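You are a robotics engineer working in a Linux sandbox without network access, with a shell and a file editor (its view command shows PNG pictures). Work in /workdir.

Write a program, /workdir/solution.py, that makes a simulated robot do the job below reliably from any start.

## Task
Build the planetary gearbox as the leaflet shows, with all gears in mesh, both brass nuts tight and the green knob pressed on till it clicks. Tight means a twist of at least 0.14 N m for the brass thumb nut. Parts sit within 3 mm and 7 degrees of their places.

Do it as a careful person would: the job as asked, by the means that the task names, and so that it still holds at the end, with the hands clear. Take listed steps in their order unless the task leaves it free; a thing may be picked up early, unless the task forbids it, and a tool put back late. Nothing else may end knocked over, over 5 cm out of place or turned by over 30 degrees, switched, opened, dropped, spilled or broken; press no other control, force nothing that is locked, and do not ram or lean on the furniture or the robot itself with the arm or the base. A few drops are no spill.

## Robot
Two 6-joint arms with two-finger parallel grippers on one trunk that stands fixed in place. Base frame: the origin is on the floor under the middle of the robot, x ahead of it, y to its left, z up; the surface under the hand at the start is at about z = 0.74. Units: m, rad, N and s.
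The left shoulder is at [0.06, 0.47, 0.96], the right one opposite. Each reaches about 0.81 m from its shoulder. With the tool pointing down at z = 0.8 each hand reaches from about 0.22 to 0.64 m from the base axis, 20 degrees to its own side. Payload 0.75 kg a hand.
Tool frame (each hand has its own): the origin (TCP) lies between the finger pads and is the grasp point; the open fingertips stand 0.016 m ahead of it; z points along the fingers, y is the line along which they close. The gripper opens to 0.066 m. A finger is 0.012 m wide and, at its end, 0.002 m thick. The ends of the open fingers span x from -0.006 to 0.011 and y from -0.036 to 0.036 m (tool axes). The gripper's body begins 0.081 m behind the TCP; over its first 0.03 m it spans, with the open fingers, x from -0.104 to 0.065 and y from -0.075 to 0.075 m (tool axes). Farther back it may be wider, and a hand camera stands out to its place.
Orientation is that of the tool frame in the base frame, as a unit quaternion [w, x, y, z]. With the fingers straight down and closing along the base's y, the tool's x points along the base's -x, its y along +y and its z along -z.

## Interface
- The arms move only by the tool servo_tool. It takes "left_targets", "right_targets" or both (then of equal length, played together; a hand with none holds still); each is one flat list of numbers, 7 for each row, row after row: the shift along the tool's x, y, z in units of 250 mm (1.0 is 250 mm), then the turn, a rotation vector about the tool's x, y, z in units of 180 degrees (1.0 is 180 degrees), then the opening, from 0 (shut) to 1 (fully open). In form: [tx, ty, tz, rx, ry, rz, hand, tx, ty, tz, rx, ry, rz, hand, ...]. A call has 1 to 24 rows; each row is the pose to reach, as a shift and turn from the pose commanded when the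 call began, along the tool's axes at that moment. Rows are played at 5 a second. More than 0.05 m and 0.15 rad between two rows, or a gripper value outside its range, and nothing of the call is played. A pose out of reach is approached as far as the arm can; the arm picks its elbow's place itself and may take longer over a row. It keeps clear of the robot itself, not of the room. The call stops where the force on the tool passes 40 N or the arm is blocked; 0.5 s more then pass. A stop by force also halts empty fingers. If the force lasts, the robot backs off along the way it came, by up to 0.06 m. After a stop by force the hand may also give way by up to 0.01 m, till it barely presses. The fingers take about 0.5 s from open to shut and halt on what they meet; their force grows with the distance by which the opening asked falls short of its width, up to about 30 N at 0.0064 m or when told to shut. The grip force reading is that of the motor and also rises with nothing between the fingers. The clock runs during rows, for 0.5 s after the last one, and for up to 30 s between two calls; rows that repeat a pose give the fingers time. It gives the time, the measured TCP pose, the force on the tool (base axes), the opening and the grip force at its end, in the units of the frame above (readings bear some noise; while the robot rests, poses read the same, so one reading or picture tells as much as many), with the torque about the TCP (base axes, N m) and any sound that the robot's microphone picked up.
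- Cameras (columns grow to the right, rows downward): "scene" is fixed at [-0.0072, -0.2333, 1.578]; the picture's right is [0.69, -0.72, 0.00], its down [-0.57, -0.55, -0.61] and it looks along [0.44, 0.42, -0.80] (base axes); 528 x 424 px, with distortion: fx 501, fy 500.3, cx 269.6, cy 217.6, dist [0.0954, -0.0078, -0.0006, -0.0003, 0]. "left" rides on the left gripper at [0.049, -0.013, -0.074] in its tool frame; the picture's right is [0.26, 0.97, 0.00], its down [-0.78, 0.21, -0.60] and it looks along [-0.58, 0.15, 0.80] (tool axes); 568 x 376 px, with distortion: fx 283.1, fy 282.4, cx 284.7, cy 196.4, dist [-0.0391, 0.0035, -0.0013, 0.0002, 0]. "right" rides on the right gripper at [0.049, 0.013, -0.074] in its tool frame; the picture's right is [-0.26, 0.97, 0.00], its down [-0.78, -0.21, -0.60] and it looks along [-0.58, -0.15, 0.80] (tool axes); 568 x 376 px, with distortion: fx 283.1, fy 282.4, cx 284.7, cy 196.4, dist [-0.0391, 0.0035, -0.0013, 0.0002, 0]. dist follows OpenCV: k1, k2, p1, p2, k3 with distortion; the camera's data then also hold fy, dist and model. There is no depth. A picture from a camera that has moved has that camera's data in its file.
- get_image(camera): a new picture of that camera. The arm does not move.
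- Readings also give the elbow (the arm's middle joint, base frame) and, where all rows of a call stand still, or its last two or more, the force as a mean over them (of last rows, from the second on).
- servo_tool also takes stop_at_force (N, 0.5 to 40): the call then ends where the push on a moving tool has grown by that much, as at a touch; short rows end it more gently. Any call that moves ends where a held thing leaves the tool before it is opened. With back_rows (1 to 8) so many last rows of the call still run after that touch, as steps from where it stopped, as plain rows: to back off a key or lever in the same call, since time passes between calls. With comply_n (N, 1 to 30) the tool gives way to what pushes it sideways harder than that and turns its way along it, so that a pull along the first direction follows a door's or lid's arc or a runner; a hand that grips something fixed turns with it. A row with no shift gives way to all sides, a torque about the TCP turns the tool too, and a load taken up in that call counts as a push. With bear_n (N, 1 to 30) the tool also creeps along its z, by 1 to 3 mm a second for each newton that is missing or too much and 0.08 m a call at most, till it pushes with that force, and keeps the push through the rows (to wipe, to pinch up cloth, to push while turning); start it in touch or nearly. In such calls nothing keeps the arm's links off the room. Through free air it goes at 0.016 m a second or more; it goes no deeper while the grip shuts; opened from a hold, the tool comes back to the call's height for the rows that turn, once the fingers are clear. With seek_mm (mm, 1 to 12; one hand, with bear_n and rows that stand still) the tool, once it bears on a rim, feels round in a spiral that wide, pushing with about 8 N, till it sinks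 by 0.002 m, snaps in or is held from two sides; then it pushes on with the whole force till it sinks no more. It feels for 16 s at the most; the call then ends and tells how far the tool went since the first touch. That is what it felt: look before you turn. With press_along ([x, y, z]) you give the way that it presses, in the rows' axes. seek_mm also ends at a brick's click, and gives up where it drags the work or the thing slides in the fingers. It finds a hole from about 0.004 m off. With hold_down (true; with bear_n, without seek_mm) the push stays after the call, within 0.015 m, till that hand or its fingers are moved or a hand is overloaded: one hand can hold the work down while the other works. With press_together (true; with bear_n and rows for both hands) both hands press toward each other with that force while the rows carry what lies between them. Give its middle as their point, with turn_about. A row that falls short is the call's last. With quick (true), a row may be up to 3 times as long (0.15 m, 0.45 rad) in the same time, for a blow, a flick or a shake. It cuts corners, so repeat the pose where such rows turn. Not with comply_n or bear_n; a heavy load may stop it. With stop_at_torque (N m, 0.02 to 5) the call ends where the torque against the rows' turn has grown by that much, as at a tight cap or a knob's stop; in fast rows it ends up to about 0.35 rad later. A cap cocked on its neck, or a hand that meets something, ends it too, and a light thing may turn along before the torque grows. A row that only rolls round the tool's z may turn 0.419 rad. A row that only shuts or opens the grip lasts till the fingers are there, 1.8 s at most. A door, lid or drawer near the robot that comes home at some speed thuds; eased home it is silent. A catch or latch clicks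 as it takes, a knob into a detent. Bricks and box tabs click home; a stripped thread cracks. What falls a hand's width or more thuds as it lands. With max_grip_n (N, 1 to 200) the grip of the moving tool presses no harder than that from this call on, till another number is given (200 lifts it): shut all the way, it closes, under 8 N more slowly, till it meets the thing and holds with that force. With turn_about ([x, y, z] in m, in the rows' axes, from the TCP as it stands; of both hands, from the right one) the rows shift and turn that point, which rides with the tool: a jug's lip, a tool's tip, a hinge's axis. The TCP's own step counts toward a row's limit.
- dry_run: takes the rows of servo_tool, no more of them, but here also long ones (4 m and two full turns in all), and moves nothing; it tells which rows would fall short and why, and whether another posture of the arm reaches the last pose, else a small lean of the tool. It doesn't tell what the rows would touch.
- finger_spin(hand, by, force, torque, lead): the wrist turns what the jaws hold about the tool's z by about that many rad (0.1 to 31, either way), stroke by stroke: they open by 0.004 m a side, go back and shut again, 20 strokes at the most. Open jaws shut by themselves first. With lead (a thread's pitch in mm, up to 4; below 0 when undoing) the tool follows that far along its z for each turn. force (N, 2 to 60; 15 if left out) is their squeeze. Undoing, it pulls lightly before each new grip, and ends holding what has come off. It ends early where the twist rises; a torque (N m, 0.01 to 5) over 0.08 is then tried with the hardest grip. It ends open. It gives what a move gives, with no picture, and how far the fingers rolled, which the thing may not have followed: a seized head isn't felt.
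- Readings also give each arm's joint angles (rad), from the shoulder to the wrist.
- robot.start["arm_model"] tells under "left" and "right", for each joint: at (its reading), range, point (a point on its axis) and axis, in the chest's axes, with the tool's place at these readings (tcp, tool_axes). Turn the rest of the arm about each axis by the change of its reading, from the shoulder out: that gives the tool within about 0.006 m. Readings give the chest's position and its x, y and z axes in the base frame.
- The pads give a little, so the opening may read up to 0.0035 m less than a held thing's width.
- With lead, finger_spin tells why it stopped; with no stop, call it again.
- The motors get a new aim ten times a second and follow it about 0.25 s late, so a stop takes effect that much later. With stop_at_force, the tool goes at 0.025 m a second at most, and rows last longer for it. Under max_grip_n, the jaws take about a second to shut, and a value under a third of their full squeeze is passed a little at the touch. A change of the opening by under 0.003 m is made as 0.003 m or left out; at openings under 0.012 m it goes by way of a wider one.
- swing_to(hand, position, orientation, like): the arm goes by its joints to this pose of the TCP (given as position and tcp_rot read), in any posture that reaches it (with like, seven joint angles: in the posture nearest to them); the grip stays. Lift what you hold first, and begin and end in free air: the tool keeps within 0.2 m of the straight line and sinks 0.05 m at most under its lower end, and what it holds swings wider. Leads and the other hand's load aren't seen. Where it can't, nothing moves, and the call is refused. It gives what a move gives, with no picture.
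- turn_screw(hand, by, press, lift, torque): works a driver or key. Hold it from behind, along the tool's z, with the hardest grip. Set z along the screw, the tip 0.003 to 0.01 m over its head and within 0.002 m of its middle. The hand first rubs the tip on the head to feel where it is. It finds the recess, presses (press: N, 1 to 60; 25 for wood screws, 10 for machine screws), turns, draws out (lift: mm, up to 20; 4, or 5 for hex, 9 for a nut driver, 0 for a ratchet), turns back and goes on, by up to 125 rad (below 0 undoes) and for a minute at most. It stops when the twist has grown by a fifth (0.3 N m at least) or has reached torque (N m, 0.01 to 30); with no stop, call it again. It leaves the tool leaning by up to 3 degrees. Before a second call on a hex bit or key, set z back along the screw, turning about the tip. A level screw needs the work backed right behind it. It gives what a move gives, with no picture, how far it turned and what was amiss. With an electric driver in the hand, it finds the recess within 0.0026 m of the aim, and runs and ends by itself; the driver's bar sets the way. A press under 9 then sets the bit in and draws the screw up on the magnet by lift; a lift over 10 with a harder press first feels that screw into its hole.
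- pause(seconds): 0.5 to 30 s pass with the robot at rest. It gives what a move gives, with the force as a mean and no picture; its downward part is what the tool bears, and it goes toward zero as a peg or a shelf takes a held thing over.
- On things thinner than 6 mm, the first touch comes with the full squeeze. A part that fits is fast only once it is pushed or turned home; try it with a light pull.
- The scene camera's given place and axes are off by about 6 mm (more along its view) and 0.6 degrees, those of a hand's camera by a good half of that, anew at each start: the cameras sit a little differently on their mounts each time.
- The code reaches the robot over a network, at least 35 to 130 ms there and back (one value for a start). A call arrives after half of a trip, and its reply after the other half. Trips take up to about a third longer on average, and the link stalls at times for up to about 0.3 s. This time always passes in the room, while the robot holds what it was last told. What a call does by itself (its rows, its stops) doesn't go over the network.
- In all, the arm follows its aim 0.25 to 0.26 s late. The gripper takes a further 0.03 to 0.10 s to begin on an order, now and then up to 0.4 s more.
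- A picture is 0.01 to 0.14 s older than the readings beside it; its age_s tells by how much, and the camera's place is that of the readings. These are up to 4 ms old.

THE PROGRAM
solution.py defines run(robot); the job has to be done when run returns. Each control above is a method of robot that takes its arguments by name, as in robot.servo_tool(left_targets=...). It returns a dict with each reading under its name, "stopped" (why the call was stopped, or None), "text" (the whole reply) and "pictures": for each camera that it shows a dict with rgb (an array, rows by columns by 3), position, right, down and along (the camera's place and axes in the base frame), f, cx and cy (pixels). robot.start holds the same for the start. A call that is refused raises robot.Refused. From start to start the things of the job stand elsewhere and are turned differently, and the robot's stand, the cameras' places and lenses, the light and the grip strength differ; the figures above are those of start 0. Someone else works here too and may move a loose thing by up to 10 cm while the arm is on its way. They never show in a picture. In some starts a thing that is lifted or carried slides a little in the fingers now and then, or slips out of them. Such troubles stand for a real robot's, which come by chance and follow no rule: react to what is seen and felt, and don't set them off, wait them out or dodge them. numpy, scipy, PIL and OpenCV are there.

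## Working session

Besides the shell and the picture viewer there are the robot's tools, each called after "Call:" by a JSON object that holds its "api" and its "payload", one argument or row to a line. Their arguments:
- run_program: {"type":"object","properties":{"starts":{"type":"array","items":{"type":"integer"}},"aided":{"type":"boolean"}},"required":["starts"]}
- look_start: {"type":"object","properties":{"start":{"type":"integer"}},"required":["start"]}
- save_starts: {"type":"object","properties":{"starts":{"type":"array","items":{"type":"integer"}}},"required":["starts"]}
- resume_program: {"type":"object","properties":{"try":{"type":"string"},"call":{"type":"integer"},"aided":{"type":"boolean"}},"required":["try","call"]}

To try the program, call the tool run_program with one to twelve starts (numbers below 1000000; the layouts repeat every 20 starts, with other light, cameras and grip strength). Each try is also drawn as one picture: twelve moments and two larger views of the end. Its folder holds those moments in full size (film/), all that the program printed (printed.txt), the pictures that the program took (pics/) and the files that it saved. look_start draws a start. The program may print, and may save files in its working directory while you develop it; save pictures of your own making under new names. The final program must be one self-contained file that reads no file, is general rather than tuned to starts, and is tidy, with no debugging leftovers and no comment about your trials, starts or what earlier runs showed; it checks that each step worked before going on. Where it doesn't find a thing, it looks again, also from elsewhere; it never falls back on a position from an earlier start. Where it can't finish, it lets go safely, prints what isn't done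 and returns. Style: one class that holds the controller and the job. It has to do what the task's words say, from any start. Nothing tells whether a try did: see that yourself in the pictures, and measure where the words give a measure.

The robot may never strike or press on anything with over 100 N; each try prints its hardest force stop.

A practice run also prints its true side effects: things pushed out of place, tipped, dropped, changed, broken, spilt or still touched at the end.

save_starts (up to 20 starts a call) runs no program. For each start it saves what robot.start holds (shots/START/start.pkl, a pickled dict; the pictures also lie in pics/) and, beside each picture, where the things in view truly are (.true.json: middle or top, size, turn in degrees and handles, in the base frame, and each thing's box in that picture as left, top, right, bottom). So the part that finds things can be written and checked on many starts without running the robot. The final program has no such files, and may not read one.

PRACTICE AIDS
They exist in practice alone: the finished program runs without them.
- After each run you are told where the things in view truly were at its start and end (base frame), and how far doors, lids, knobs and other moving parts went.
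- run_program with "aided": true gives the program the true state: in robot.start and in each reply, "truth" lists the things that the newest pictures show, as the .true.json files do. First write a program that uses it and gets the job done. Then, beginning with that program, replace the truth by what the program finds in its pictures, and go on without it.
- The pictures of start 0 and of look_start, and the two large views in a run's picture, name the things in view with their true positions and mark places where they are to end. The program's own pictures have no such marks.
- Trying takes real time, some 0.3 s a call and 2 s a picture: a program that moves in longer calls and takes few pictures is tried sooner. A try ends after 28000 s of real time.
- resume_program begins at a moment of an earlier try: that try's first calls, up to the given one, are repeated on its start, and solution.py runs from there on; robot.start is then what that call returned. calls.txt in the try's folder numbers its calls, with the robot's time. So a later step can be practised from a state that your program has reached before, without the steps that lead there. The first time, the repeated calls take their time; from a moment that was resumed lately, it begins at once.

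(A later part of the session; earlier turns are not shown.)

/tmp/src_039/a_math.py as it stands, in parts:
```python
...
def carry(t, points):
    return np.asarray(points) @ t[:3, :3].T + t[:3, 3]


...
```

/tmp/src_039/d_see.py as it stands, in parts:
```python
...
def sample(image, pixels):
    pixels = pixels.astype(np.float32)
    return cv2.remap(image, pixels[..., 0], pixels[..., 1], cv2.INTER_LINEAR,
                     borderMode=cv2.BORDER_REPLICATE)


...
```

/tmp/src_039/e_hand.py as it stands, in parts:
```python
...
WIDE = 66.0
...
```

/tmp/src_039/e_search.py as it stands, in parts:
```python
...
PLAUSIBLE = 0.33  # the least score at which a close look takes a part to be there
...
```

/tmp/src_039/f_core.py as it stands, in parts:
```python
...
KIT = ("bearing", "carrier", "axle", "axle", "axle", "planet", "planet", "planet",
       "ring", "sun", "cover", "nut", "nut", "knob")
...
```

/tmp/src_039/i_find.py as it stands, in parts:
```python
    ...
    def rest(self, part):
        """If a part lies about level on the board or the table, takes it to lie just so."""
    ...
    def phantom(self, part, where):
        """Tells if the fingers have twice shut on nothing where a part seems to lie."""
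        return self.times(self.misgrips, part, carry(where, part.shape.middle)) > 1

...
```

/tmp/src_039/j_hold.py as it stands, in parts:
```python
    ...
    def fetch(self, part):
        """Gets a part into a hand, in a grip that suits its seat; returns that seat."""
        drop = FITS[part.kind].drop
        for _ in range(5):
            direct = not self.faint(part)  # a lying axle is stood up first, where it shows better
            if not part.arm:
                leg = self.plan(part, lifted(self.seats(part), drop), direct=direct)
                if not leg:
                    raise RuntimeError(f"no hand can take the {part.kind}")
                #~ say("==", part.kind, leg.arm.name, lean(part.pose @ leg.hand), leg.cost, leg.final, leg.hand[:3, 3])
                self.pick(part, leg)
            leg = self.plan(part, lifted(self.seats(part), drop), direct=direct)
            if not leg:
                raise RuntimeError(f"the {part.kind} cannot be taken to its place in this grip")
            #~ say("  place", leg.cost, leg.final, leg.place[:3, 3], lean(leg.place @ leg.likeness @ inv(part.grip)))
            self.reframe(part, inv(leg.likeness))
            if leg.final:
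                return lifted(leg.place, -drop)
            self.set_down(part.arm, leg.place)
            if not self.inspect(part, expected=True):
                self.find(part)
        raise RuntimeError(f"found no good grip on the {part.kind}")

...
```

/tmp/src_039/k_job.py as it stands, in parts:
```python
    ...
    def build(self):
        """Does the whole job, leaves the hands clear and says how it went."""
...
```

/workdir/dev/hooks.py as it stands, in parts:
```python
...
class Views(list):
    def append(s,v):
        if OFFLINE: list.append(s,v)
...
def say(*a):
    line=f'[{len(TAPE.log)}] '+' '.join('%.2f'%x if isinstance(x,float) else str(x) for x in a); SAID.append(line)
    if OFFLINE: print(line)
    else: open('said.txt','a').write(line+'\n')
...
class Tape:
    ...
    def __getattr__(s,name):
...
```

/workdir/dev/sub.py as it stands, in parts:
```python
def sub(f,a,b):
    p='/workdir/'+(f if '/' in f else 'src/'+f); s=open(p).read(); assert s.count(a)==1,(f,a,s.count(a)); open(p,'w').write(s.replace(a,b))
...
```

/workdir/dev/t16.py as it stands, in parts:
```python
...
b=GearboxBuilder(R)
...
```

```bash
cd /workdir; PYTHONPATH=dev:$PYTHONPATH python - <<'EOF'
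from sub import *
sub('src/j_hold.py','''                if not leg:
                    raise RuntimeError(f"no hand can take the {part.kind}")
                #~ say("==",''','''                if not leg:
                    self.misgrips += [(part.kind, carry(part.pose, part.shape.middle))] * (part.score < 1.4 * PLAUSIBLE)
                    raise RuntimeError(f"no hand can take the {part.kind}")
                #~ say("==",''')
sub('src/i_find.py','"""Tells if the fingers have twice shut on nothing where a part seems to lie."""','"""Tells if the fingers have twice failed to get hold of anything where a part seems to lie."""')
EOF
cat > dev/e_drop.py <<'EOF'
import random
def experiment(b):
    rng=random.Random(int(b.robot.start['left_position'][0]*1e4)+int(b.robot.start['right_position'][1]*1e5))
    victims=rng.sample(range(14),4); say('VICTIMS',[KIT[v] for v in sorted(victims)])
    bring,armed=b.bring,[]
    real=TAPE.__getattr__('servo_tool')
    def servo_tool(**k):
        if armed:
            width=armed.pop(); name=[n for n in k if n.endswith('targets')][0]
            rows=np.reshape(k[name],(-1,7)); n=len(rows)
            i=rng.randrange(0,max(1,n-3))
            rows[i:i+3,6]=min(1,(width+7)/WIDE); k[name]=rows.ravel().tolist(); say('DROP at row',i,'of',n)
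            real(**k); rest=np.zeros((4,7)); return real(**{name:rest.ravel().tolist()})
        return real(**k)
    TAPE.servo_tool=servo_tool
    def dropping(arm,place,height):
        v=b.parts.index(arm.held) if False else [p is arm.held for p in b.parts].index(True)
        if v in victims and all(o.parked for o in b.arms if o is not arm):
            victims.remove(v); armed.append(arm.held.width)
        bring(arm,place,height)
    b.bring=dropping
    real_screw=b.screw_down
    def quick_screw(nut):
        say('skip screwing')
    b.screw_down=quick_screw
    b.build()
EOF
python dev/build.py dev dev/e_drop.py
```

```text
2403 lines
```

Call:
{"api": "run_program", "payload": {
  "starts": [119,126,127,122,123,129,130,135],
  "aided": true
}}

```text
start 119: the program ran to its end; ended at 1741 s after 1047 calls; force stops 0; side effects: none; picture: runs/040_start119/film.png
truly, at the start (base frame, m): black ball bearing middle [0.41, 0.457, 0.756], turned 44.0 degrees; teal planet carrier middle [0.33, 0.452, 0.761], turned -33.0 degrees; steel planet axle middle [0.356, 0.354, 0.764], turned 145.0 degrees; orange planet gear middle [0.395, 0.05, 0.759], turned -90.0 degrees; steel planet axle middle [0.445, 0.4, 0.764], turned 159.0 degrees; orange planet gear middle [0.395, -0.005, 0.759], turned -90.0 degrees; steel planet axle middle [0.38, 0.274, 0.764], turned -70.0 degrees; orange planet gear middle [0.395, -0.06, 0.759], turned -90.0 degrees; grey ring gear middle [0.528, 0.338, 0.759], turned -82.0 degrees; yellow sun gear middle [0.393, -0.198, 0.763], turned 128.0 degrees; white gearbox cover middle [0.517, -0.081, 0.758], turned 174.0 degrees; brass thumb nut middle [0.352, 0.026, 0.758], turned -179.0 degrees; brass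 thumb nut middle [0.311, -0.038, 0.758], turned 136.0 degrees; green drive knob middle [0.525, 0.019, 0.759], turned 24.0 degrees; black gearbox housing middle [0.43, 0.17, 0.779], turned -90.0 degrees; gearbox kit board middle [0.43, 0.17, 0.75], turned -90.0 degrees
truly, at the end (base frame, m): black ball bearing middle [0.431, 0.169, 0.762], turned -164.0 degrees; teal planet carrier middle [0.439, 0.17, 0.767], turned -81.0 degrees; steel planet axle middle [0.413, 0.193, 0.78], turned 36.0 degrees; orange planet gear middle [0.421, 0.142, 0.783], turned 57.0 degrees; steel planet axle middle [0.421, 0.141, 0.78], turned -63.0 degrees; orange planet gear middle [0.461, 0.174, 0.783], turned -63.0 degrees; orange planet gear middle [0.413, 0.193, 0.783], turned 177.0 degrees; grey ring gear middle [0.431, 0.169, 0.783], turned 90.0 degrees; yellow sun gear middle [0.431, 0.17, 0.792], turned 126.0 degrees; white gearbox cover middle [0.431, 0.169, 0.796], turned 90.0 degrees; brass thumb nut middle [0.431, 0.231, 0.811], turned 60.0 degrees; brass thumb nut middle [0.431, 0.107, 0.811], turned -143.0 degrees; green drive knob middle [0.431, 0.17, 0.812], turned 144.0 degrees; black gearbox housing middle [0.431, 0.169, 0.779], turned -90.0 degrees; gearbox kit board middle [0.43, 0.17, 0.75], turned -90.0 degrees; blue cloth middle [0.614, 0.615, 0.763], its own corners [[0.537, 0.638, 0.741], [0.544, 0.526, 0.747], [0.691, 0.649, 0.741], [0.598, 0.676, 0.758]], 21% lying open
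Trying again: the carrier slipped out of the fingers.
Trying again: the axle slipped out of the fingers.
Trying again: the axle slipped out of the fingers.
Trying again: the planet slipped out of the fingers.
Trying again: the fingers did not close on the cover as planned.
Trying again: the fingers did not close on the cover as planned.
The gearbox is built.
calls 1047 cpu 235 MB 454

start 126: the program ran to its end; ended at 1892 s after 1033 calls; force stops 0; side effects: none; picture: runs/040_start126/film.png
truly, at the start (base frame, m): black ball bearing middle [0.596, 0.426, 0.756], turned 56.0 degrees; teal planet carrier middle [0.454, 0.246, 0.76], turned -174.0 degrees; steel planet axle middle [0.405, 0.375, 0.745], turned 87.0 degrees; orange planet gear middle [0.537, 0.01, 0.759], turned -169.0 degrees; steel planet axle middle [0.563, 0.226, 0.764], turned -117.0 degrees; orange planet gear middle [0.545, -0.055, 0.759], turned -90.0 degrees; steel planet axle middle [0.439, 0.084, 0.752], turned 101.0 degrees; orange planet gear middle [0.525, -0.129, 0.759], turned -126.0 degrees; grey ring gear middle [0.642, 0.315, 0.759], turned -90.0 degrees; yellow sun gear middle [0.473, -0.191, 0.775], turned -82.0 degrees; white gearbox cover middle [0.642, -0.075, 0.758], turned -90.0 degrees; brass thumb nut middle [0.477, 0.004, 0.758], turned 83.0 degrees; brass thumb nut middle [0.436, -0.143, 0.746], turned 87.0 degrees; green drive knob middle [0.433, -0.086, 0.753], turned -123.0 degrees; black gearbox housing middle [0.58, 0.12, 0.779], turned -90.0 degrees; gearbox kit board middle [0.58, 0.12, 0.75], turned -90.0 degrees
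truly, at the end (base frame, m): teal planet carrier middle [0.574, 0.12, 0.767], turned 82.0 degrees; steel planet axle middle [0.599, 0.143, 0.78], turned -111.0 degrees; orange planet gear middle [0.551, 0.123, 0.783], turned 118.0 degrees; steel planet axle middle [0.551, 0.123, 0.78], turned 83.0 degrees; orange planet gear middle [0.599, 0.143, 0.783], turned -120.0 degrees; steel planet axle middle [0.593, 0.091, 0.78], turned 75.0 degrees; orange planet gear middle [0.593, 0.091, 0.783], turned -122.0 degrees; grey ring gear middle [0.581, 0.119, 0.783], turned -90.0 degrees; yellow sun gear middle [0.581, 0.119, 0.792], turned 153.0 degrees; white gearbox cover middle [0.581, 0.119, 0.796], turned -90.0 degrees; brass thumb nut middle [0.581, 0.181, 0.811], turned 74.0 degrees; brass thumb nut middle [0.581, 0.057, 0.811], turned 125.0 degrees; green drive knob middle [0.581, 0.119, 0.812], turned -171.0 degrees
Trying again: the carrier slipped out of the fingers.
Trying again: the axle slipped out of the fingers.
Trying again: the cover slipped out of the fingers.
Trying again: the nut slipped out of the fingers.
The gearbox is built.
calls 1033 cpu 235 MB 563

start 127: the program ran to its end; ended at 727 s after 380 calls; force stops 0; side effects: none; picture: runs/040_start127/film.png
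truly, at the start (base frame, m): black ball bearing middle [0.535, 0.215, 0.756], turned -90.0 degrees; teal planet carrier middle [0.468, 0.399, 0.752], turned -138.0 degrees; steel planet axle middle [0.434, 0.071, 0.745], turned 142.0 degrees; orange planet gear middle [0.545, -0.05, 0.759], turned -90.0 degrees; steel planet axle middle [0.461, 0.279, 0.764], turned -37.0 degrees; orange planet gear middle [0.55, -0.161, 0.759], turned 156.0 degrees; steel planet axle middle [0.534, 0.173, 0.764], turned -5.0 degrees; orange planet gear middle [0.49, -0.114, 0.759], turned 42.0 degrees; grey ring gear middle [0.649, 0.236, 0.759], turned 11.0 degrees; yellow sun gear middle [0.598, -0.29, 0.763], turned 154.0 degrees; white gearbox cover middle [0.669, -0.147, 0.758], turned -58.0 degrees; brass thumb nut middle [0.459, -0.038, 0.758], turned -10.0 degrees; brass thumb nut middle [0.441, -0.076, 0.749], turned 91.0 degrees; green drive knob middle [0.473, -0.188, 0.759], turned -2.0 degrees; black gearbox housing middle [0.58, 0.07, 0.779], turned -90.0 degrees; gearbox kit board middle [0.58, 0.07, 0.75], turned -90.0 degrees
truly, at the end (base frame, m): teal planet carrier middle [0.573, 0.071, 0.767], turned 80.0 degrees; steel planet axle middle [0.405, 0.113, 0.745], turned -177.0 degrees; orange planet gear middle [0.545, -0.05, 0.759], turned -90.0 degrees; steel planet axle middle [0.599, 0.092, 0.78], turned 63.0 degrees; orange planet gear middle [0.55, -0.161, 0.759], turned 156.0 degrees; steel planet axle middle [0.55, 0.075, 0.78], turned 61.0 degrees; orange planet gear middle [0.49, -0.114, 0.759], turned 42.0 degrees; grey ring gear middle [0.649, 0.236, 0.759], turned 11.0 degrees; yellow sun gear middle [0.598, -0.29, 0.763], turned 154.0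 degrees; white gearbox cover middle [0.669, -0.147, 0.758], turned -58.0 degrees; brass thumb nut middle [0.459, -0.038, 0.758], turned -10.0 degrees; brass thumb nut middle [0.441, -0.076, 0.749], turned 89.0 degrees; green drive knob middle [0.473, -0.188, 0.759], turned -2.0 degrees
Trying again: the axle is nowhere to be seen.
Not done: axle, planet, planet, planet, ring, sun, cover, nut, nut, knob.
ppend(sums[..., 0] / (sums[..., 1] + 0.15))
                                 ~~~~^^^^^^^^
IndexError: index 1 is out of bounds for axis 1 with size 1

calls 380 cpu 94 MB 507

start 122: the program ran to its end; ended at 1582 s after 893 calls; force stops 0; side effects: none; picture: runs/040_start122/film.png
truly, at the start (base frame, m): black ball bearing middle [0.39, 0.182, 0.756], turned 21.0 degrees; teal planet carrier middle [0.286, 0.288, 0.75], turned 98.0 degrees; steel planet axle middle [0.278, 0.216, 0.745], turned -79.0 degrees; orange planet gear middle [0.294, 0.056, 0.756], turned 142.0 degrees; steel planet axle middle [0.395, 0.217, 0.764], turned 73.0 degrees; orange planet gear middle [0.395, -0.105, 0.759], turned -90.0 degrees; steel planet axle middle [0.441, 0.218, 0.764], turned -116.0 degrees; orange planet gear middle [0.395, -0.16, 0.759], turned -90.0 degrees; grey ring gear middle [0.484, 0.319, 0.759], turned -25.0 degrees; yellow sun gear middle [0.382, -0.32, 0.753], turned 171.0 degrees; white gearbox cover middle [0.513, -0.151, 0.758], turned -16.0 degrees; brass thumb nut middle [0.461, -0.043, 0.758], turned -172.0 degrees; brass thumb nut middle [0.281, -0.153, 0.746], turned -102.0 degrees; green drive knob middle [0.348, -0.211, 0.759], turned 179.0 degrees; black gearbox housing middle [0.43, 0.07, 0.779], turned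 -90.0 degrees; gearbox kit board middle [0.43, 0.07, 0.75], turned -90.0 degrees
truly, at the end (base frame, m): teal planet carrier middle [0.432, 0.078, 0.767], turned -4.0 degrees; orange planet gear middle [0.433, 0.101, 0.783], turned -125.0 degrees; steel planet axle middle [0.404, 0.058, 0.78], turned 47.0 degrees; orange planet gear middle [0.456, 0.054, 0.783], turned -126.0 degrees; steel planet axle middle [0.433, 0.101, 0.78], turned 165.0 degrees; orange planet gear middle [0.404, 0.058, 0.783], turned -125.0 degrees; grey ring gear middle [0.431, 0.071, 0.783], turned -90.0 degrees; yellow sun gear middle [0.431, 0.071, 0.792], turned 130.0 degrees; white gearbox cover middle [0.431, 0.071, 0.796], turned 90.0 degrees; brass thumb nut middle [0.431, 0.133, 0.811], turned 130.0 degrees; blue cloth middle [0.614, 0.515, 0.763], its own corners [[0.537, 0.538, 0.741], [0.544, 0.426, 0.747], [0.691, 0.549, 0.741], [0.598, 0.576, 0.758]], 21% lying open
Trying again: the planet slipped out of the fingers.
Trying again: the ring slipped out of the fingers.
Trying again: the nut slipped out of the fingers.
Trying again: the knob slipped out of the fingers.
The gearbox is built.
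calls 893 cpu 228 MB 520

start 123: the program ran to its end; ended at 1470 s after 858 calls; force stops 0; side effects: none; picture: runs/040_start123/film.png
truly, at the start (base frame, m): black ball bearing middle [0.295, 0.188, 0.752], turned -175.0 degrees; teal planet carrier middle [0.341, 0.35, 0.76], turned 6.0 degrees; steel planet axle middle [0.369, 0.176, 0.764], turned 114.0 degrees; orange planet gear middle [0.285, 0.026, 0.753], turned -158.0 degrees; steel planet axle middle [0.387, 0.248, 0.764], turned 117.0 degrees; orange planet gear middle [0.395, -0.105, 0.759], turned -90.0 degrees; steel planet axle middle [0.374, 0.408, 0.752], turned -31.0 degrees; orange planet gear middle [0.28, -0.123, 0.747], turned -153.0 degrees; grey ring gear middle [0.511, 0.342, 0.759], turned 85.0 degrees; yellow sun gear middle [0.373, -0.276, 0.763], turned -112.0 degrees; white gearbox cover middle [0.492, -0.125, 0.758], turned -90.0 degrees; brass thumb nut middle [0.374, -0.042, 0.758], turned 99.0 degrees; brass thumb nut middle [0.342, -0.149, 0.758], turned -13.0 degrees; green drive knob middle [0.282, -0.203, 0.747], turned 146.0 degrees; black gearbox housing middle [0.43, 0.07, 0.779], turned -90.0 degrees; gearbox kit board middle [0.43, 0.07, 0.75], turned -90.0 degrees
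truly, at the end (base frame, m): teal planet carrier middle [0.428, 0.063, 0.767], turned 151.0 degrees; orange planet gear middle [0.461, 0.071, 0.783], turned 40.0 degrees; orange planet gear middle [0.417, 0.043, 0.783], turned 41.0 degrees; steel planet axle middle [0.417, 0.043, 0.78], turned -29.0 degrees; orange planet gear middle [0.416, 0.095, 0.783], turned 102.0 degrees; grey ring gear middle [0.431, 0.07, 0.783], turned 90.0 degrees; yellow sun gear middle [0.431, 0.07, 0.792], turned 158.0 degrees; white gearbox cover middle [0.431, 0.07, 0.796], turned -90.0 degrees; brass thumb nut middle [0.431, 0.008, 0.811], turned 160.0 degrees; brass thumb nut middle [0.431, 0.132, 0.811], turned -94.0 degrees; green drive knob middle [0.431, 0.07, 0.812], turned -48.0 degrees; blue cloth middle [0.614, 0.515, 0.763], its own corners [[0.537, 0.538, 0.741], [0.544, 0.426, 0.747], [0.691, 0.549, 0.741], [0.598, 0.576, 0.758]], 21% lying open
Trying again: the carrier slipped out of the fingers.
Trying again: the planet slipped out of the fingers.
Trying again: the cover slipped out of the fingers.
Trying again: the knob slipped out of the fingers.
The gearbox is built.
calls 858 cpu 160 MB 417

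start 129: the program ran to its end; ended at 1578 s after 935 calls; force stops 0; side effects: none; picture: runs/040_start129/film.png
truly, at the start (base frame, m): black ball bearing middle [0.366, 0.331, 0.756], turned 91.0 degrees; teal planet carrier middle [0.375, 0.258, 0.762], turned -33.0 degrees; steel planet axle middle [0.451, 0.309, 0.764], turned -76.0 degrees; orange planet gear middle [0.395, -0.1, 0.759], turned -90.0 degrees; steel planet axle middle [0.277, 0.212, 0.745], turned -111.0 degrees; orange planet gear middle [0.375, -0.203, 0.759], turned -45.0 degrees; steel planet axle middle [0.29, 0.321, 0.752], turned -127.0 degrees; orange planet gear middle [0.276, -0.134, 0.747], turned -105.0 degrees; grey ring gear middle [0.492, 0.215, 0.759], turned -90.0 degrees; yellow sun gear middle [0.323, -0.358, 0.757], turned 2.0 degrees; white gearbox cover middle [0.52, -0.224, 0.758], turned 63.0 degrees; brass thumb nut middle [0.308, -0.089, 0.758], turned -176.0 degrees; brass thumb nut middle [0.288, -0.241, 0.746], turned 116.0 degrees; green drive knob middle [0.321, -0.196, 0.759], turned 85.0 degrees; black gearbox housing middle [0.43, 0.02, 0.779], turned -90.0 degrees; gearbox kit board middle [0.43, 0.02, 0.75], turned -90.0 degrees
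truly, at the end (base frame, m): black ball bearing middle [0.431, 0.021, 0.762], turned -92.0 degrees; teal planet carrier middle [0.437, 0.017, 0.767], turned -127.0 degrees; steel planet axle middle [0.435, 0.051, 0.78], turned 154.0 degrees; orange planet gear middle [0.455, 0.003, 0.783], turned 28.0 degrees; steel planet axle middle [0.403, 0.01, 0.78], turned 96.0 degrees; orange planet gear middle [0.403, 0.01, 0.783], turned 91.0 degrees; steel planet axle middle [0.455, 0.003, 0.78], turned 73.0 degrees; orange planet gear middle [0.435, 0.051, 0.783], turned 119.0 degrees; grey ring gear middle [0.431, 0.021, 0.783], turned 90.0 degrees; yellow sun gear middle [0.431, 0.022, 0.792], turned -28.0 degrees; white gearbox cover middle [0.431, 0.021, 0.796], turned 90.0 degrees; brass thumb nut middle [0.431, 0.083, 0.811], turned -111.0 degrees; green drive knob middle [0.431, 0.022, 0.812], turned -106.0 degrees; blue cloth middle [0.614, 0.465, 0.763], its own corners [[0.537, 0.489, 0.741], [0.544, 0.376, 0.747], [0.691, 0.499, 0.741], [0.598, 0.527, 0.758]], 21% lying open
Trying again: the planet slipped out of the fingers.
Trying again: the sun slipped out of the fingers.
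Trying again: the fingers did not close on the cover as planned.
Trying again: the nut slipped out of the fingers.
Trying again: the knob slipped out of the fingers.
The gearbox is built.
calls 935 cpu 196 MB 513

start 130: the program ran to its end; ended at 957 s after 411 calls; force stops 0; side effects: none; picture: runs/040_start130/film.png
truly, at the start (base frame, m): black ball bearing middle [0.448, 0.33, 0.756], turned 97.0 degrees; teal planet carrier middle [0.333, 0.267, 0.749], turned 74.0 degrees; steel planet axle middle [0.338, -0.055, 0.752], turned -138.0 degrees; orange planet gear middle [0.445, -0.1, 0.759], turned -90.0 degrees; steel planet axle middle [0.308, 0.003, 0.745], turned 91.0 degrees; orange planet gear middle [0.445, -0.155, 0.759], turned -90.0 degrees; steel planet axle middle [0.354, -0.114, 0.764], turned -26.0 degrees; orange planet gear middle [0.445, -0.21, 0.759], turned -90.0 degrees; grey ring gear middle [0.534, 0.281, 0.759], turned 89.0 degrees; yellow sun gear middle [0.47, -0.336, 0.763], turned -155.0 degrees; white gearbox cover middle [0.542, -0.175, 0.758], turned -90.0 degrees; brass thumb nut middle [0.326, 0.141, 0.746], turned 32.0 degrees; brass thumb nut middle [0.385, -0.13, 0.758], turned 71.0 degrees; green drive knob middle [0.332, -0.181, 0.747], turned 83.0 degrees; black gearbox housing middle [0.48, 0.02, 0.779], turned -90.0 degrees; gearbox kit board middle [0.48, 0.02, 0.75], turned -90.0 degrees
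truly, at the end (base frame, m): black ball bearing middle [0.496, 0.258, 0.765], turned 175.0 degrees; teal planet carrier middle [0.333, 0.267, 0.749], turned 74.0 degrees; orange planet gear middle [0.445, -0.1, 0.759], turned -90.0 degrees; orange planet gear middle [0.445, -0.155, 0.759], turned -90.0 degrees; orange planet gear middle [0.445, -0.21, 0.759], turned -90.0 degrees; grey ring gear middle [0.516, 0.198, 0.759], turned 87.0 degrees; yellow sun gear middle [0.47, -0.336, 0.763], turned -155.0 degrees; white gearbox cover middle [0.542, -0.175, 0.758], turned -90.0 degrees; brass thumb nut middle [0.385, -0.13, 0.758], turned 71.0 degrees; green drive knob middle [0.332, -0.181, 0.747], turned 83.0 degrees
Trying again: the bearing slipped out of the fingers.
Trying again: the bearing is nowhere to be seen.
Trying again: the bearing is nowhere to be seen.
Trying again: the bearing is not where it was.
Trying again: the bearing is not where it was.
Giving up: the fingers do not get round the bearing.
Not done: bearing, carrier, axle, axle, axle, planet, planet, planet, ring, sun, cover, nut, nut, knob.
calls 411 cpu 166 MB 623

start 135: the program ran to its end; ended at 1619 s after 754 calls; force stops 0; side effects: none; picture: runs/040_start135/film.png
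truly, at the start (base frame, m): black ball bearing middle [0.502, 0.302, 0.756], turned 178.0 degrees; teal planet carrier middle [0.454, 0.425, 0.76], turned 127.0 degrees; steel planet axle middle [0.382, -0.002, 0.745], turned 91.0 degrees; orange planet gear middle [0.495, 0.0, 0.759], turned -90.0 degrees; steel planet axle middle [0.384, 0.253, 0.745], turned 91.0 degrees; orange planet gear middle [0.495, -0.055, 0.759], turned -90.0 degrees; steel planet axle middle [0.552, 0.216, 0.764], turned -134.0 degrees; orange planet gear middle [0.385, -0.186, 0.753], turned -50.0 degrees; grey ring gear middle [0.592, 0.315, 0.759], turned -90.0 degrees; yellow sun gear middle [0.611, -0.183, 0.775], turned -150.0 degrees; white gearbox cover middle [0.592, -0.075, 0.758], turned -90.0 degrees; brass thumb nut middle [0.432, -0.01, 0.758], turned -90.0 degrees; brass thumb nut middle [0.387, -0.06, 0.746], turned 105.0 degrees; green drive knob middle [0.451, -0.109, 0.759], turned 80.0 degrees; black gearbox housing middle [0.53, 0.12, 0.779], turned -90.0 degrees; gearbox kit board middle [0.53, 0.12, 0.75], turned -90.0 degrees
truly, at the end (base frame, m): teal planet carrier middle [0.53, 0.127, 0.768], turned 1.0 degrees; orange planet gear middle [0.495, 0.0, 0.759], turned -90.0 degrees; steel planet axle middle [0.384, 0.253, 0.745], turned 91.0 degrees; orange planet gear middle [0.495, -0.055, 0.759], turned -90.0 degrees; orange planet gear middle [0.385, -0.186, 0.753], turned -50.0 degrees; grey ring gear middle [0.592, 0.315, 0.759], turned -90.0 degrees; yellow sun gear middle [0.611, -0.183, 0.775], turned -150.0 degrees; white gearbox cover middle [0.592, -0.075, 0.758], turned -90.0 degrees; green drive knob middle [0.451, -0.109, 0.759], turned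 80.0 degrees
Trying again: the bearing slipped out of the fingers.
Trying again: the axle slipped out of the fingers.
Trying again: the axle is nowhere to be seen.
Trying again: the axle is nowhere to be seen.
Trying again: the axle is nowhere to be seen.
Trying again: the axle is nowhere to be seen.
Giving up: the axle is nowhere to be seen.
Not done: axle, axle, axle, planet, planet, planet, ring, sun, cover, nut, nut, knob.
calls 754 cpu 231 MB 857
```

```bash
cd /workdir; awk -F'[][]' '$2>=40' runs/040_start127/said.txt | grep -vE "^\[[0-9]+\] +(reach|in |sees (bearing|carrier))" | cut -c1-210 | tail -90
```

```text
[53] found axle 0.40 err [-0.2 -0.3  0. ] true [-146.    1.   -7.] tilt 90/89
[53] SNAP found
[57]   inspect bearing [0.58 0.6  0.02] err [ 0.2 -0.2 -0.5] true [-45. 145.   4.] tilt 4/0
[57] == bearing left 25.00 0.82 True [-0.15 -0.62  5.14]
[68]   at [-0.68 -0.12 -0.38 -0.03 -0.35  0.04]
[69]   shut 24.70 26 [-0.56 -0.13 -0.27  0.   -0.18 -0.02]
[71]   grip 24.70 [-0.57 -0.29 -0.5  -0.08  0.12  1.02]
[71]   place 0.65 True [ 0.02 -0.25  8.99] 25.13
[71] SNAP held bearing
[89] SNAP in bearing
[93]   left 0.21 1.59 1.45 err [ 0.4 -0.1  1.6] true [ 0.  0. 10.] tilt 1/0
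[93] SNAP bearing
[98]   inspect carrier [0.61 0.64] err [-2.  12.6 -3.6] true [-112.  329.    0.] tilt 19/19
[98] == carrier left 0.97 0.32 True [ -8.57 -14.85   9.65]
[107]   at [ 0.03 -0.54  0.37  0.29  0.24 -0.22]
[108]   shut 15.60 16 [ 0.74  0.48  0.64 -0.02  0.38 -0.11]
[110]   grip 15.60 [ 0.09 -0.27  0.36 -0.19 -0.16 -1.06]
[110]   place 0.17 True [ 0.18 -0.09  8.49] 19.87
[110] SNAP held carrier
[131] SNAP in carrier
[135]   left 0.63 -0.14 0.48 err [12.6  2.1  0.3] true [-7.  3. 15.] tilt 1/0
[135] SNAP carrier
[139]   inspect axle [0.6  0.61] err [-0.3 -0.1 -0.9] true [-46. 103.  12.] tilt 2/0
[139] == axle left 15.00 0.27 True [ 0.1  -0.64 14.59]
[143]   sees axle 0.58 28 err [-0.1 -0.5  0. ] true [-46. 103.  12.] tilt 0/0
[145]   sees axle 0.58 32 err [ 0.  -0.3  0. ] true [-46. 103.  12.] tilt 0/0
[149]   sees axle 0.63 34 err [ 0.1 -0.1  0. ] true [-46. 103.  12.] tilt 0/0
[149]   at [ 0.71  0.87 -0.42  0.1   0.08 -1.64]
[150]   shut 8.70 10 [ 0.81  0.52 -0.23  0.26  0.1  -1.63]
[152]   sees axle 0.70 20 err [1.6 0.4 0.6] true [-47. 103.  37.] tilt 0/0
[152]   grip 8.70 [ 0.61  1.13 -0.26 -0.01  0.09  0.14]
[152]   place 0.16 True [-28.14  10.06  17.38] 15.23
[152] SNAP held axle
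[156]   sees axle 0.47 15 err [0.  0.9 0.6] true [-28.   9.  51.] tilt 0/1
[158]   sees axle 0.51 22 err [0.8 0.9 0.7] true [-30.  10.  40.] tilt 1/0
[160]   sees axle 0.45 24 err [-0.1  0.7  1.1] true [-27.   8.  40.] tilt 1/1
[162]   sees axle 0.47 18 err [0.3 0.9 0.4] true [-29.   9.  38.] tilt 1/0
[164]   sees axle 0.39 21 err [0.3 0.7 0.5] true [-28.   9.  35.] tilt 2/1
[166]   sees axle 0.36 25 err [0.3 0.9 1.3] true [-29.   8.  33.] tilt 1/1
[168]   sees axle 0.35 21 err [-0.2  0.9  0.7] true [-29.   9.  29.] tilt 1/0
[170]   sees axle 0.43 23 err [0.5 0.5 1.2] true [-29.   8.  28.] tilt 1/0
[172]   sees axle 0.33 25 err [-0.2  0.1  0.7] true [-28.   8.  28.] tilt 1/1
[174]   sees axle 0.35 21 err [-0.1  0.5  0.6] true [-28.   7.  28.] tilt 1/1
[176]   sees axle 0.29 20 err [-0.   0.3  0.6] true [-28.   7.  28.] tilt 1/0
[178]   sees axle 0.35 23 err [ 0.4 -0.1  0.3] true [-28.   7.  28.] tilt 1/1
[178] SNAP in axle
[182]   sees axle 0.51 29 err [-0.2  0.   0. ] true [-29.   7.  28.] tilt 2/0
[182]   left 0.89 0.27 1.61 err [-0.2  0.   0. ] true [-29.   7.  28.] tilt 2/0
[182] SNAP axle
[186]   inspect axle [0.57 0.58] err [-0.  -0.2 -0.7] true [-119.  209.   12.] tilt 3/0
[186] == axle left 25.00 0.38 True [-0.96 -0.44 14.73]
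[189]   sees axle 0.60 24 err [0.2 0.4 0. ] true [-119.  209.   12.] tilt 0/0
[191]   sees axle 0.72 33 err [-0.2  0.3  0. ] true [-119.  209.   12.] tilt 0/0
[195]   sees axle 0.72 34 err [0.  0.5 0. ] true [-119.  209.   12.] tilt 0/0
[195]   at [ 0.63 -0.55 -0.64 -0.15  0.11  0.65]
[196]   shut 8.70 10 [ 0.54 -0.62 -0.03 -0.08  0.24  0.66]
[198]   sees axle 0.68 15 err [ 0.3 -0.  -0.1] true [-119.  210.   37.] tilt 2/0
[198]   grip 8.70 [0.57 0.08 0.09 0.14 0.27 3.61]
[198]   place 0.23 True [21.91 20.61 17.41] 25.72
[198] SNAP held axle
[201]   sees axle 0.52 19 err [-0.3 -0.1  0.3] true [22. 21. 52.] tilt 1/1
[203]   sees axle 0.42 18 err [ 0.3 -0.1  0.5] true [21. 22. 40.] tilt 0/2
[205]   sees axle 0.37 16 err [-0.4 -0.2 -0.2] true [21. 22. 37.] tilt 0/2
[207]   sees axle 0.34 17 err [ 0.1 -0.3  0.1] true [20. 22. 34.] tilt 1/2
[209]   sees axle 0.37 16 err [-0.1 -0.1 -0.4] true [20. 22. 33.] tilt 0/2
[211]   sees axle 0.38 17 err [-0.2 -0.2  0.3] true [21. 21. 32.] tilt 1/2
[213]   sees axle 0.33 18 err [ 0.3 -0.2  0.4] true [20. 21. 29.] tilt 1/2
[215]   sees axle 0.38 18 err [ 0.1 -0.6 -0.3] true [20. 22. 28.] tilt 1/2
[215] SNAP in axle
[219]   sees axle 0.64 27 err [ 0.4  0.4 -1.3] true [19. 22. 28.] tilt 1/0
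[219]   left 0.83 -1.07 1.57 err [ 0.4  0.4 -1.3] true [19. 22. 28.] tilt 1/0
[219] SNAP axle
[223]   inspect axle [0.31 0.28] err [ 0.5 -0.3  1.4] true [-146.    1.   -7.] tilt 93/89
[235]   inspect axle [0.03 0.21 0.06] err [11.4 -7.8  6.8] true [-175.   43.   -7.] tilt 2/90
[239]   inspect axle [0.2  0.19] err [-26.1  52.3 -10.8] true [19. 22. 28.] tilt 3/0
[243]   inspect axle [0.06 0.18 0.15] err [11.2  1.7  5.5] true [-175.   43.   -7.] tilt 1/90
[247]   inspect axle [0.01 0.01] err [-16.3  97.2 -16. ] true [-30.   5.  28.] tilt 0/0
[251]   inspect axle [0.06 0.08 0.06] err [ 46.5 165.   12. ] true [-175.   43.   -7.] tilt 90/90
[255]   inspect axle [0.   0.2  0.01] err [-22.8 143.1 -17.2] true [19. 22. 28.] tilt 0/0
[291]   inspect axle [0.27 0.31 0.13] err [0.6 0.1 0.4] true [-175.   43.   -7.] tilt 88/90
[296]   inspect axle [0.24 0.24 0.13] err [ 100.5 -207.1  -11.9] true [19. 22. 28.] tilt 5/0
[303]   inspect axle [0.18 0.19] err [ 28.6  49.  -10.8] true [19. 22. 28.] tilt 4/0
[342]   inspect axle [0.25 0.21 0.18] err [ 45.3 105.8 -16.5] true [19. 22. 28.] tilt 13/0
[348]   inspect axle [0.08 0.11 0.06] err [ 91.  185.4 -13.2] true [19. 22. 28.] tilt 2/0
[353]   inspect axle [0.21 0.23 0.12] err [  9.3 155.2 -16.5] true [19. 22. 28.] tilt 2/0
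[353] TROUBLE the axle is nowhere to be seen
[353] SNAP trouble
[373]   inspect axle [0.11 0.09] err [ -10.7 -281.7   -5.8] true [-30.   5.  28.] tilt 3/0
[377]   inspect axle [0.   0.08 0.02] err [  62.3 -319.5  -15.7] true [-30.   5.  28.] tilt 1/0
[380] Traceback (most recent call last):
```

```bash
cd /workdir; awk -F'[][]' '$2>=150' runs/040_start135/said.txt | grep -vE "^\[[0-9]+\] +(reach|in |sees (bearing|carrier))" | cut -c1-170 | head -70; echo; cat dev/t29.py
```

```text
[153]   inspect bearing [0.62 0.63 0.17] err [-0.2 -0.6  0.2] true [ -7. 101.   4.] tilt 1/0
[153] == bearing left 10.00 0.29 True [ 0.16 -0.21  5.02]
[163]   at [-1.45 -0.24  0.43  0.06 -0.31 -0.05]
[164]   shut 24.60 26 [-2.28  0.78  1.36 -0.27 -0.52 -0.23]
[166]   grip 24.60 [-2.12 -0.17  1.46 -0.49 -0.97  0.99]
[166]   place 1.25 True [ 0.04 -0.11  9.  ] 9.05
[166] SNAP held bearing
[186] SNAP in bearing
[190]   left 0.97 2.95 4.03 err [1.2 0.1 2.9] true [ 0.  0. 10.] tilt 4/0
[190] SNAP bearing
[195]   inspect carrier [0.56 0.58] err [ 5.  12.6  0.9] true [-76. 305.   8.] tilt 0/0
[195] == carrier left 15.00 0.26 True [ -8.68 -15.03   9.59]
[204]   at [ 0.18  0.04 -0.61 -0.02  0.06  0.09]
[205]   shut 15.10 16 [ 0.08 -0.23 -0.35  0.11  0.04 -0.01]
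[207]   grip 15.10 [ 0.12 -0.24 -0.42  0.34 -0.75  0.22]
[207]   place 0.15 True [ 0.25 -0.16  8.48] 14.21
[207] SNAP held carrier
[224] SNAP in carrier
[228]   left 0.42 -0.46 0.43 err [-0.4 -0.4  0. ] true [ 0.  8. 15.] tilt 0/0
[228] SNAP carrier
[233]   inspect axle [0.46 0.5  0.12] err [-0.5 -0.1 -2. ] true [22. 96. 12.] tilt 2/0
[233] == axle left 15.00 0.26 True [ 0.32  0.56 14.59]
[235]   sees axle 0.83 27 err [ 0.5 -0.2 -0. ] true [22. 96. 12.] tilt 0/0
[237]   sees axle 0.74 31 err [ 0.1  0.2 -0. ] true [22. 96. 12.] tilt 0/0
[242]   sees axle 0.70 35 err [-0.2  0.1 -0. ] true [22. 96. 12.] tilt 0/0
[242]   at [-0.46 -0.51  0.9   0.6  -0.11 -1.79]
[243]   shut 8.40 10 [-0.45 -0.16  1.02  0.51 -0.17 -1.8 ]
[245]   sees axle 0.69 16 err [ 0.1 -0.2  0.1] true [21. 96. 37.] tilt 1/1
[245]   grip 8.40 [-0.56  0.07  1.02  0.53 -0.18  0.18]
[245]   place 0.15 True [-0.28 29.97 17.45] 14.95
[245] SNAP held axle
[245] DROP at row 19 of 24
[247] TROUBLE the axle slipped out of the fingers
[247] SNAP trouble
[265]   inspect axle [0.28 0.3  0.15] err [ 78.  108.7  -4.2] true [-1. 30. 28.] tilt 6/0
[269]   inspect axle [0.01 0.06 0.05] err [248.5 221.7   7.2] true [-146.  133.   -7.] tilt 1/90
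[273]   inspect axle [0.05 0.17 0.05] err [ 37.6 103.4 -15. ] true [-1. 30. 28.] tilt 1/0
[277]   inspect axle [0.05 0.06 0.05] err [-10.5  78.3 -15.4] true [-1. 30. 28.] tilt 2/0
[281]   inspect axle [0.04 0.05 0.04] err [  3.8 106.9 -16.3] true [-1. 30. 28.] tilt 1/0
[317]   inspect axle [0.19 0.15 0.12] err [ 37.9 140.5 -13.4] true [-1. 30. 28.] tilt 2/0
[354]   inspect axle [0.1  0.09 0.05] err [246.2 263.3   6.5] true [-146.  133.   -7.] tilt 1/90
[354] TROUBLE the axle is nowhere to be seen
[354] SNAP trouble
[371]   inspect axle [0.06 0.07 0.06] err [242.8 196.7   7.3] true [-146.  133.   -7.] tilt 1/90
[375]   inspect axle [0.08 0.13 0.1 ] err [ 98.2 288.9 -16.7] true [-1. 30. 28.] tilt 1/0
[412]   inspect axle [0.22 0.25 0.06] err [107.7 178.9  -2. ] true [-1. 30. 28.] tilt 3/0
[416]   inspect axle [0.14 0.18 0.08] err [190.  118.9  18.6] true [-146.  133.   -7.] tilt 1/90
[420]   inspect axle [0.12 0.13] err [253.7 250.    6.3] true [-146.  133.   -7.] tilt 2/90
[458]   inspect axle [0.   0.12 0.11] err [123.1 129.5 -14.8] true [-1. 30. 28.] tilt 1/0
[458] TROUBLE the axle is nowhere to be seen
[458] SNAP trouble
[475]   inspect axle [0.18 0.2  0.06] err [56.1 93.8 -3.4] true [-1. 30. 28.] tilt 7/0
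[480]   inspect axle [0.04 0.11 0.05] err [126.6 137.7 -16.4] true [-1. 30. 28.] tilt 2/0
[516]   inspect axle [0.19 0.22 0.09] err [ 54.4 123.6 -16.4] true [-1. 30. 28.] tilt 2/0
[553]   inspect axle [0.   0.09 0.05] err [120.6 119.5 -16.6] true [-1. 30. 28.] tilt 0/0
[557]   inspect axle [0.19 0.21 0.08] err [ 52.2 -58.8  -9.1] true [-1. 30. 28.] tilt 2/0
[557] TROUBLE the axle is nowhere to be seen
[557] SNAP trouble
[575]   inspect axle [0.18 0.16 0.07] err [132.5  16.8 -10.1] true [-1. 30. 28.] tilt 13/0
[580]   inspect axle [0.11 0.12 0.05] err [111.  201.2 -15.8] true [-1. 30. 28.] tilt 0/0
[616]   inspect axle [0.21 0.24 0.1 ] err [ 80.7 225.7 -14.7] true [-1. 30. 28.] tilt 1/0
[654]   inspect axle [0.   0.13 0.12] err [122.6 200.1 -16.2] true [-1. 30. 28.] tilt 2/0
[654] TROUBLE the axle is nowhere to be seen
[654] SNAP trouble
[672]   inspect axle [0.11 0.14 0.05] err [134.7  29.2 -27.7] true [-1. 30. 28.] tilt 92/0
[677]   inspect axle [0.15 0.16 0.04] err [131.6 111.3 -15.8] true [-1. 30. 28.] tilt 0/0
[714]   inspect axle [0.22 0.14 0.12] err [ 51.5 129.6 -13.5] true [-1. 30. 28.] tilt 1/0
[752]   inspect axle [0.1  0.15 0.09] err [ 78.6 109.7 -15.4] true [-1. 30. 28.] tilt 1/0
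[752] TROUBLE the axle is nowhere to be seen
[752] SNAP trouble

# raw calls of a run: t29.py RUN FROM TO
import sys,glob,pickle,numpy as np
np.set_printoptions(precision=1,suppress=True,linewidth=200)
T=pickle.load(open(glob.glob(f'/workdir/runs/{sys.argv[1]}*')[0]+'/tape.pkl','rb'))
for i in range(int(sys.argv[2]),int(sys.argv[3])+1):
    n,k,r=T['log'][i-1]
    if isinstance(r,str): print(i,n,r); continue
    tr=[(t['name'].split()[-1][:4],(1000*np.array(t['centre'])).round().tolist(),t['yaw'],t['tilt']) for t in r.get('truth') or [] if any(w in t['name'] for w in sys.argv[4:])]
    if n=='get_image': print(i,n,tr); continue
    a='left' if 'left_targets' in k or k.get('hand')=='left' else 'right'
    rows=np.reshape(k.get(a+'_targets',[]),(-1,7))
    print(i,n,a,len(rows),{x:y for x,y in k.items() if 'targets' not in x and n=='servo_tool'},'pos',1000*np.array(r[a+'_position']),'F',r[a+'_contact_force'],'T',r[a+'_wrist_torque'],'w',r[a+'_width'],'o',rows[-1,6].round(2) if len(rows) else '',tr)
    if r['stopped']: print('    ',r['stopped'][:600])
```

```bash
cd /workdir; awk -F'[][]' '$2>=53' runs/040_start130/said.txt | grep -vE "^\[[0-9]+\] +(reach|in )" | cut -c1-170 | head -70
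```

```text
[53] found cover 0.68 err [-0.1 -0.   0.5] true [  62. -195.    6.] tilt 0/0
[53] found ring 0.57 err [0.1 0.1 0. ] true [ 54. 261.   7.] tilt 0/0
[53] found carrier 0.74 err [12.2  2.6  3.1] true [-147.  247.   -3.] tilt 15/15
[53] found sun 0.50 err [ 0.2 -0.6  0. ] true [ -10. -356.   11.] tilt 0/0
[53] found planet 0.67 err [-0.  -0.4  0. ] true [ -35. -175.    7.] tilt 0/0
[53] found planet 0.62 err [-0.1 -0.3  0. ] true [ -35. -230.    7.] tilt 0/0
[53] found planet 0.62 err [ 0.1 -0.5  0. ] true [ -35. -120.    7.] tilt 0/0
[53] found knob 0.62 err [0.4 0.  0. ] true [-148. -201.   -5.] tilt 0/0
[53] found nut 0.61 err [ 0.2 -0.4  0.5] true [-154.  121.   -6.] tilt 180/180
[53] found nut 0.60 err [-0.2 -0.6  0.5] true [ -95. -150.    6.] tilt 0/0
[53] found bearing 0.65 err [-0.3  0.3  0. ] true [-32. 310.   4.] tilt 0/0
[53] found axle 0.59 err [-0.1 -0.3 -0. ] true [-126. -134.   12.] tilt 0/0
[53] found axle 0.58 err [ 0.   0.4 -0. ] true [-172.  -17.   -7.] tilt 90/90
[53] found axle 0.52 err [-0.1 -0.3 -0. ] true [-142.  -75.    0.] tilt 0/0
[53] SNAP found
[57]   inspect bearing [0.59 0.62] err [ 0.   0.2 -0. ] true [-32. 310.   4.] tilt 3/0
[57] == bearing left 15.00 0.37 True [0.2  0.33 5.05]
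[59]   sees bearing 0.65 279 err [0.1 0.1 0. ] true [-32. 310.   4.] tilt 0/0
[61]   sees bearing 0.63 311 err [0.1 0.1 0. ] true [-32. 310.   4.] tilt 0/0
[66]   sees bearing 0.65 339 err [0.1 0.  0. ] true [-32. 310.   4.] tilt 0/0
[66]   at [-0.42  0.31 -0.21  0.08  0.01 -0.53]
[67]   shut 24.40 26 [-0.59  0.56  0.01 -0.02 -0.04 -0.54]
[69]   sees bearing 0.65 322 err [-0.4  0.4  0.6] true [-31. 308.  29.] tilt 0/1
[69]   grip 24.40 [-0.69  0.05  0.71  0.39 -0.04 -1.91]
[69]   place 0.76 True [-0.09 -0.26  9.01] 14.95
[69] SNAP held bearing
[69] DROP at row 15 of 24
[71] TROUBLE the bearing slipped out of the fingers
[71] SNAP trouble
[90]   inspect bearing [0.19 0.32 0.17] err [18.9  0.1  2.1] true [ 16. 238.  13.] tilt 80/90
[94]   inspect bearing [0.26 0.2  0.17] err [-28.6 -69.3  -5.5] true [ 16. 238.  13.] tilt 90/90
[98]   inspect bearing [0.16 0.22] err [ 68.4 -38.5  -1.8] true [ 16. 238.  13.] tilt 50/90
[102]   inspect bearing [0.04 0.25 0.06] err [-22.1  85.    4.2] true [ 16. 238.  13.] tilt 90/90
[106]   inspect bearing [0.23 0.25] err [-75.9  19.3  11.1] true [ 16. 238.  13.] tilt 86/90
[143]   inspect bearing [0.21 0.29 0.16] err [18.6  1.3 -0.9] true [ 16. 238.  13.] tilt 82/90
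[147]   inspect bearing [0.14 0.23 0.17] err [ 62.8 -79.5  -2.2] true [ 16. 238.  13.] tilt 102/90
[151]   inspect bearing [0.17 0.25 0.17] err [-10.8 -23.1  -1.2] true [ 16. 238.  13.] tilt 88/90
[189]   inspect bearing [0.26 0.25 0.21] err [ 50.5 -91.9  -6.3] true [ 16. 238.  13.] tilt 82/90
[193]   inspect bearing [0.27 0.28] err [-149.9 -114.9  -11. ] true [ 16. 238.  13.] tilt 85/90
[193] TROUBLE the bearing is nowhere to be seen
[193] SNAP trouble
[212]   inspect bearing [0.28 0.21 0.16] err [  20.6 -117.    -6.5] true [ 16. 238.  13.] tilt 100/90
[216]   inspect bearing [0.18 0.25 0.19] err [16.2  2.6 -0.2] true [ 16. 238.  13.] tilt 91/90
[220]   inspect bearing [0.19 0.21 0.18] err [-29.5 -53.6  -1.7] true [ 16. 238.  13.] tilt 74/90
[257]   inspect bearing [0.22 0.17 0.1 ] err [101.1 -86.1   3.5] true [ 16. 238.  13.] tilt 64/90
[261]   inspect bearing [0.02 0.05 0.04] err [ 87.4 139.1 -17. ] true [ 16. 238.  13.] tilt 70/90
[298]   inspect bearing [0.06 0.14 0.05] err [-161.7   30.    -9.9] true [ 16. 238.  13.] tilt 101/90
[298] TROUBLE the bearing is nowhere to be seen
[298] SNAP trouble
[316]   inspect bearing [0.19 0.25 0.25] err [-114.7  -57.2   -1.1] true [ 16. 238.  13.] tilt 91/90
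[320]   inspect bearing [0.01 0.09 0.05] err [ 91.3 143.9 -13. ] true [ 16. 238.  13.] tilt 96/90
[326]   inspect bearing [0.05 0.24 0.08] err [ -30.9 -570.    -7.4] true [ 16. 238.  13.] tilt 75/90
[363]   inspect bearing [0.22 0.13 0.09] err [-150.4 -445.    -1.8] true [ 16. 238.  13.] tilt 84/90
[370]   inspect bearing [0.18 0.38 0.17] err [ 67.9 -63.3   2.7] true [ 16. 238.  13.] tilt 87/90
[370] == bearing left -51.46 3.52 True [-3.54  0.65  6.58]
[373]   sees bearing 0.16 342 err [ 67.9 -63.3   2.7] true [ 16. 238.  13.] tilt 87/90
[373] TROUBLE the bearing is not where it was
[373] SNAP trouble
[384]   inspect bearing [0.2  0.37 0.19] err [ 64.5 -41.6   2.1] true [ 16. 238.  13.] tilt 97/90
[384] == bearing left -42.98 4.41 True [0.22 0.32 1.96]
[386]   sees bearing 0.22 164 err [ 63.2 -42.    1.8] true [ 16. 238.  13.] tilt 94/90
[388]   sees bearing 0.13 142 err [ 63.2 -42.    1.8] true [ 16. 238.  13.] tilt 94/90
[388] TROUBLE the bearing is not where it was
[388] SNAP trouble
[398]   inspect bearing [0.34 0.19] err [ 64.6 -41.5   1.6] true [ 16. 238.  13.] tilt 98/90
[398] == bearing left 37.16 4.25 True [0.17 0.39 1.92]
[401]   sees bearing 0.43 136 err [ 63.4 -40.6   1.8] true [ 16. 238.  13.] tilt 93/90
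[403]   sees bearing 0.28 127 err [ 63.5 -40.8   1.3] true [ 16. 238.  13.] tilt 90/90
[407]   sees bearing 0.27 123 err [ 63.7 -40.8   0.5] true [ 16. 238.  13.] tilt 89/90
[407]   at [ 6.49 -0.22 -4.79 -0.76 -1.97 -2.  ]
```

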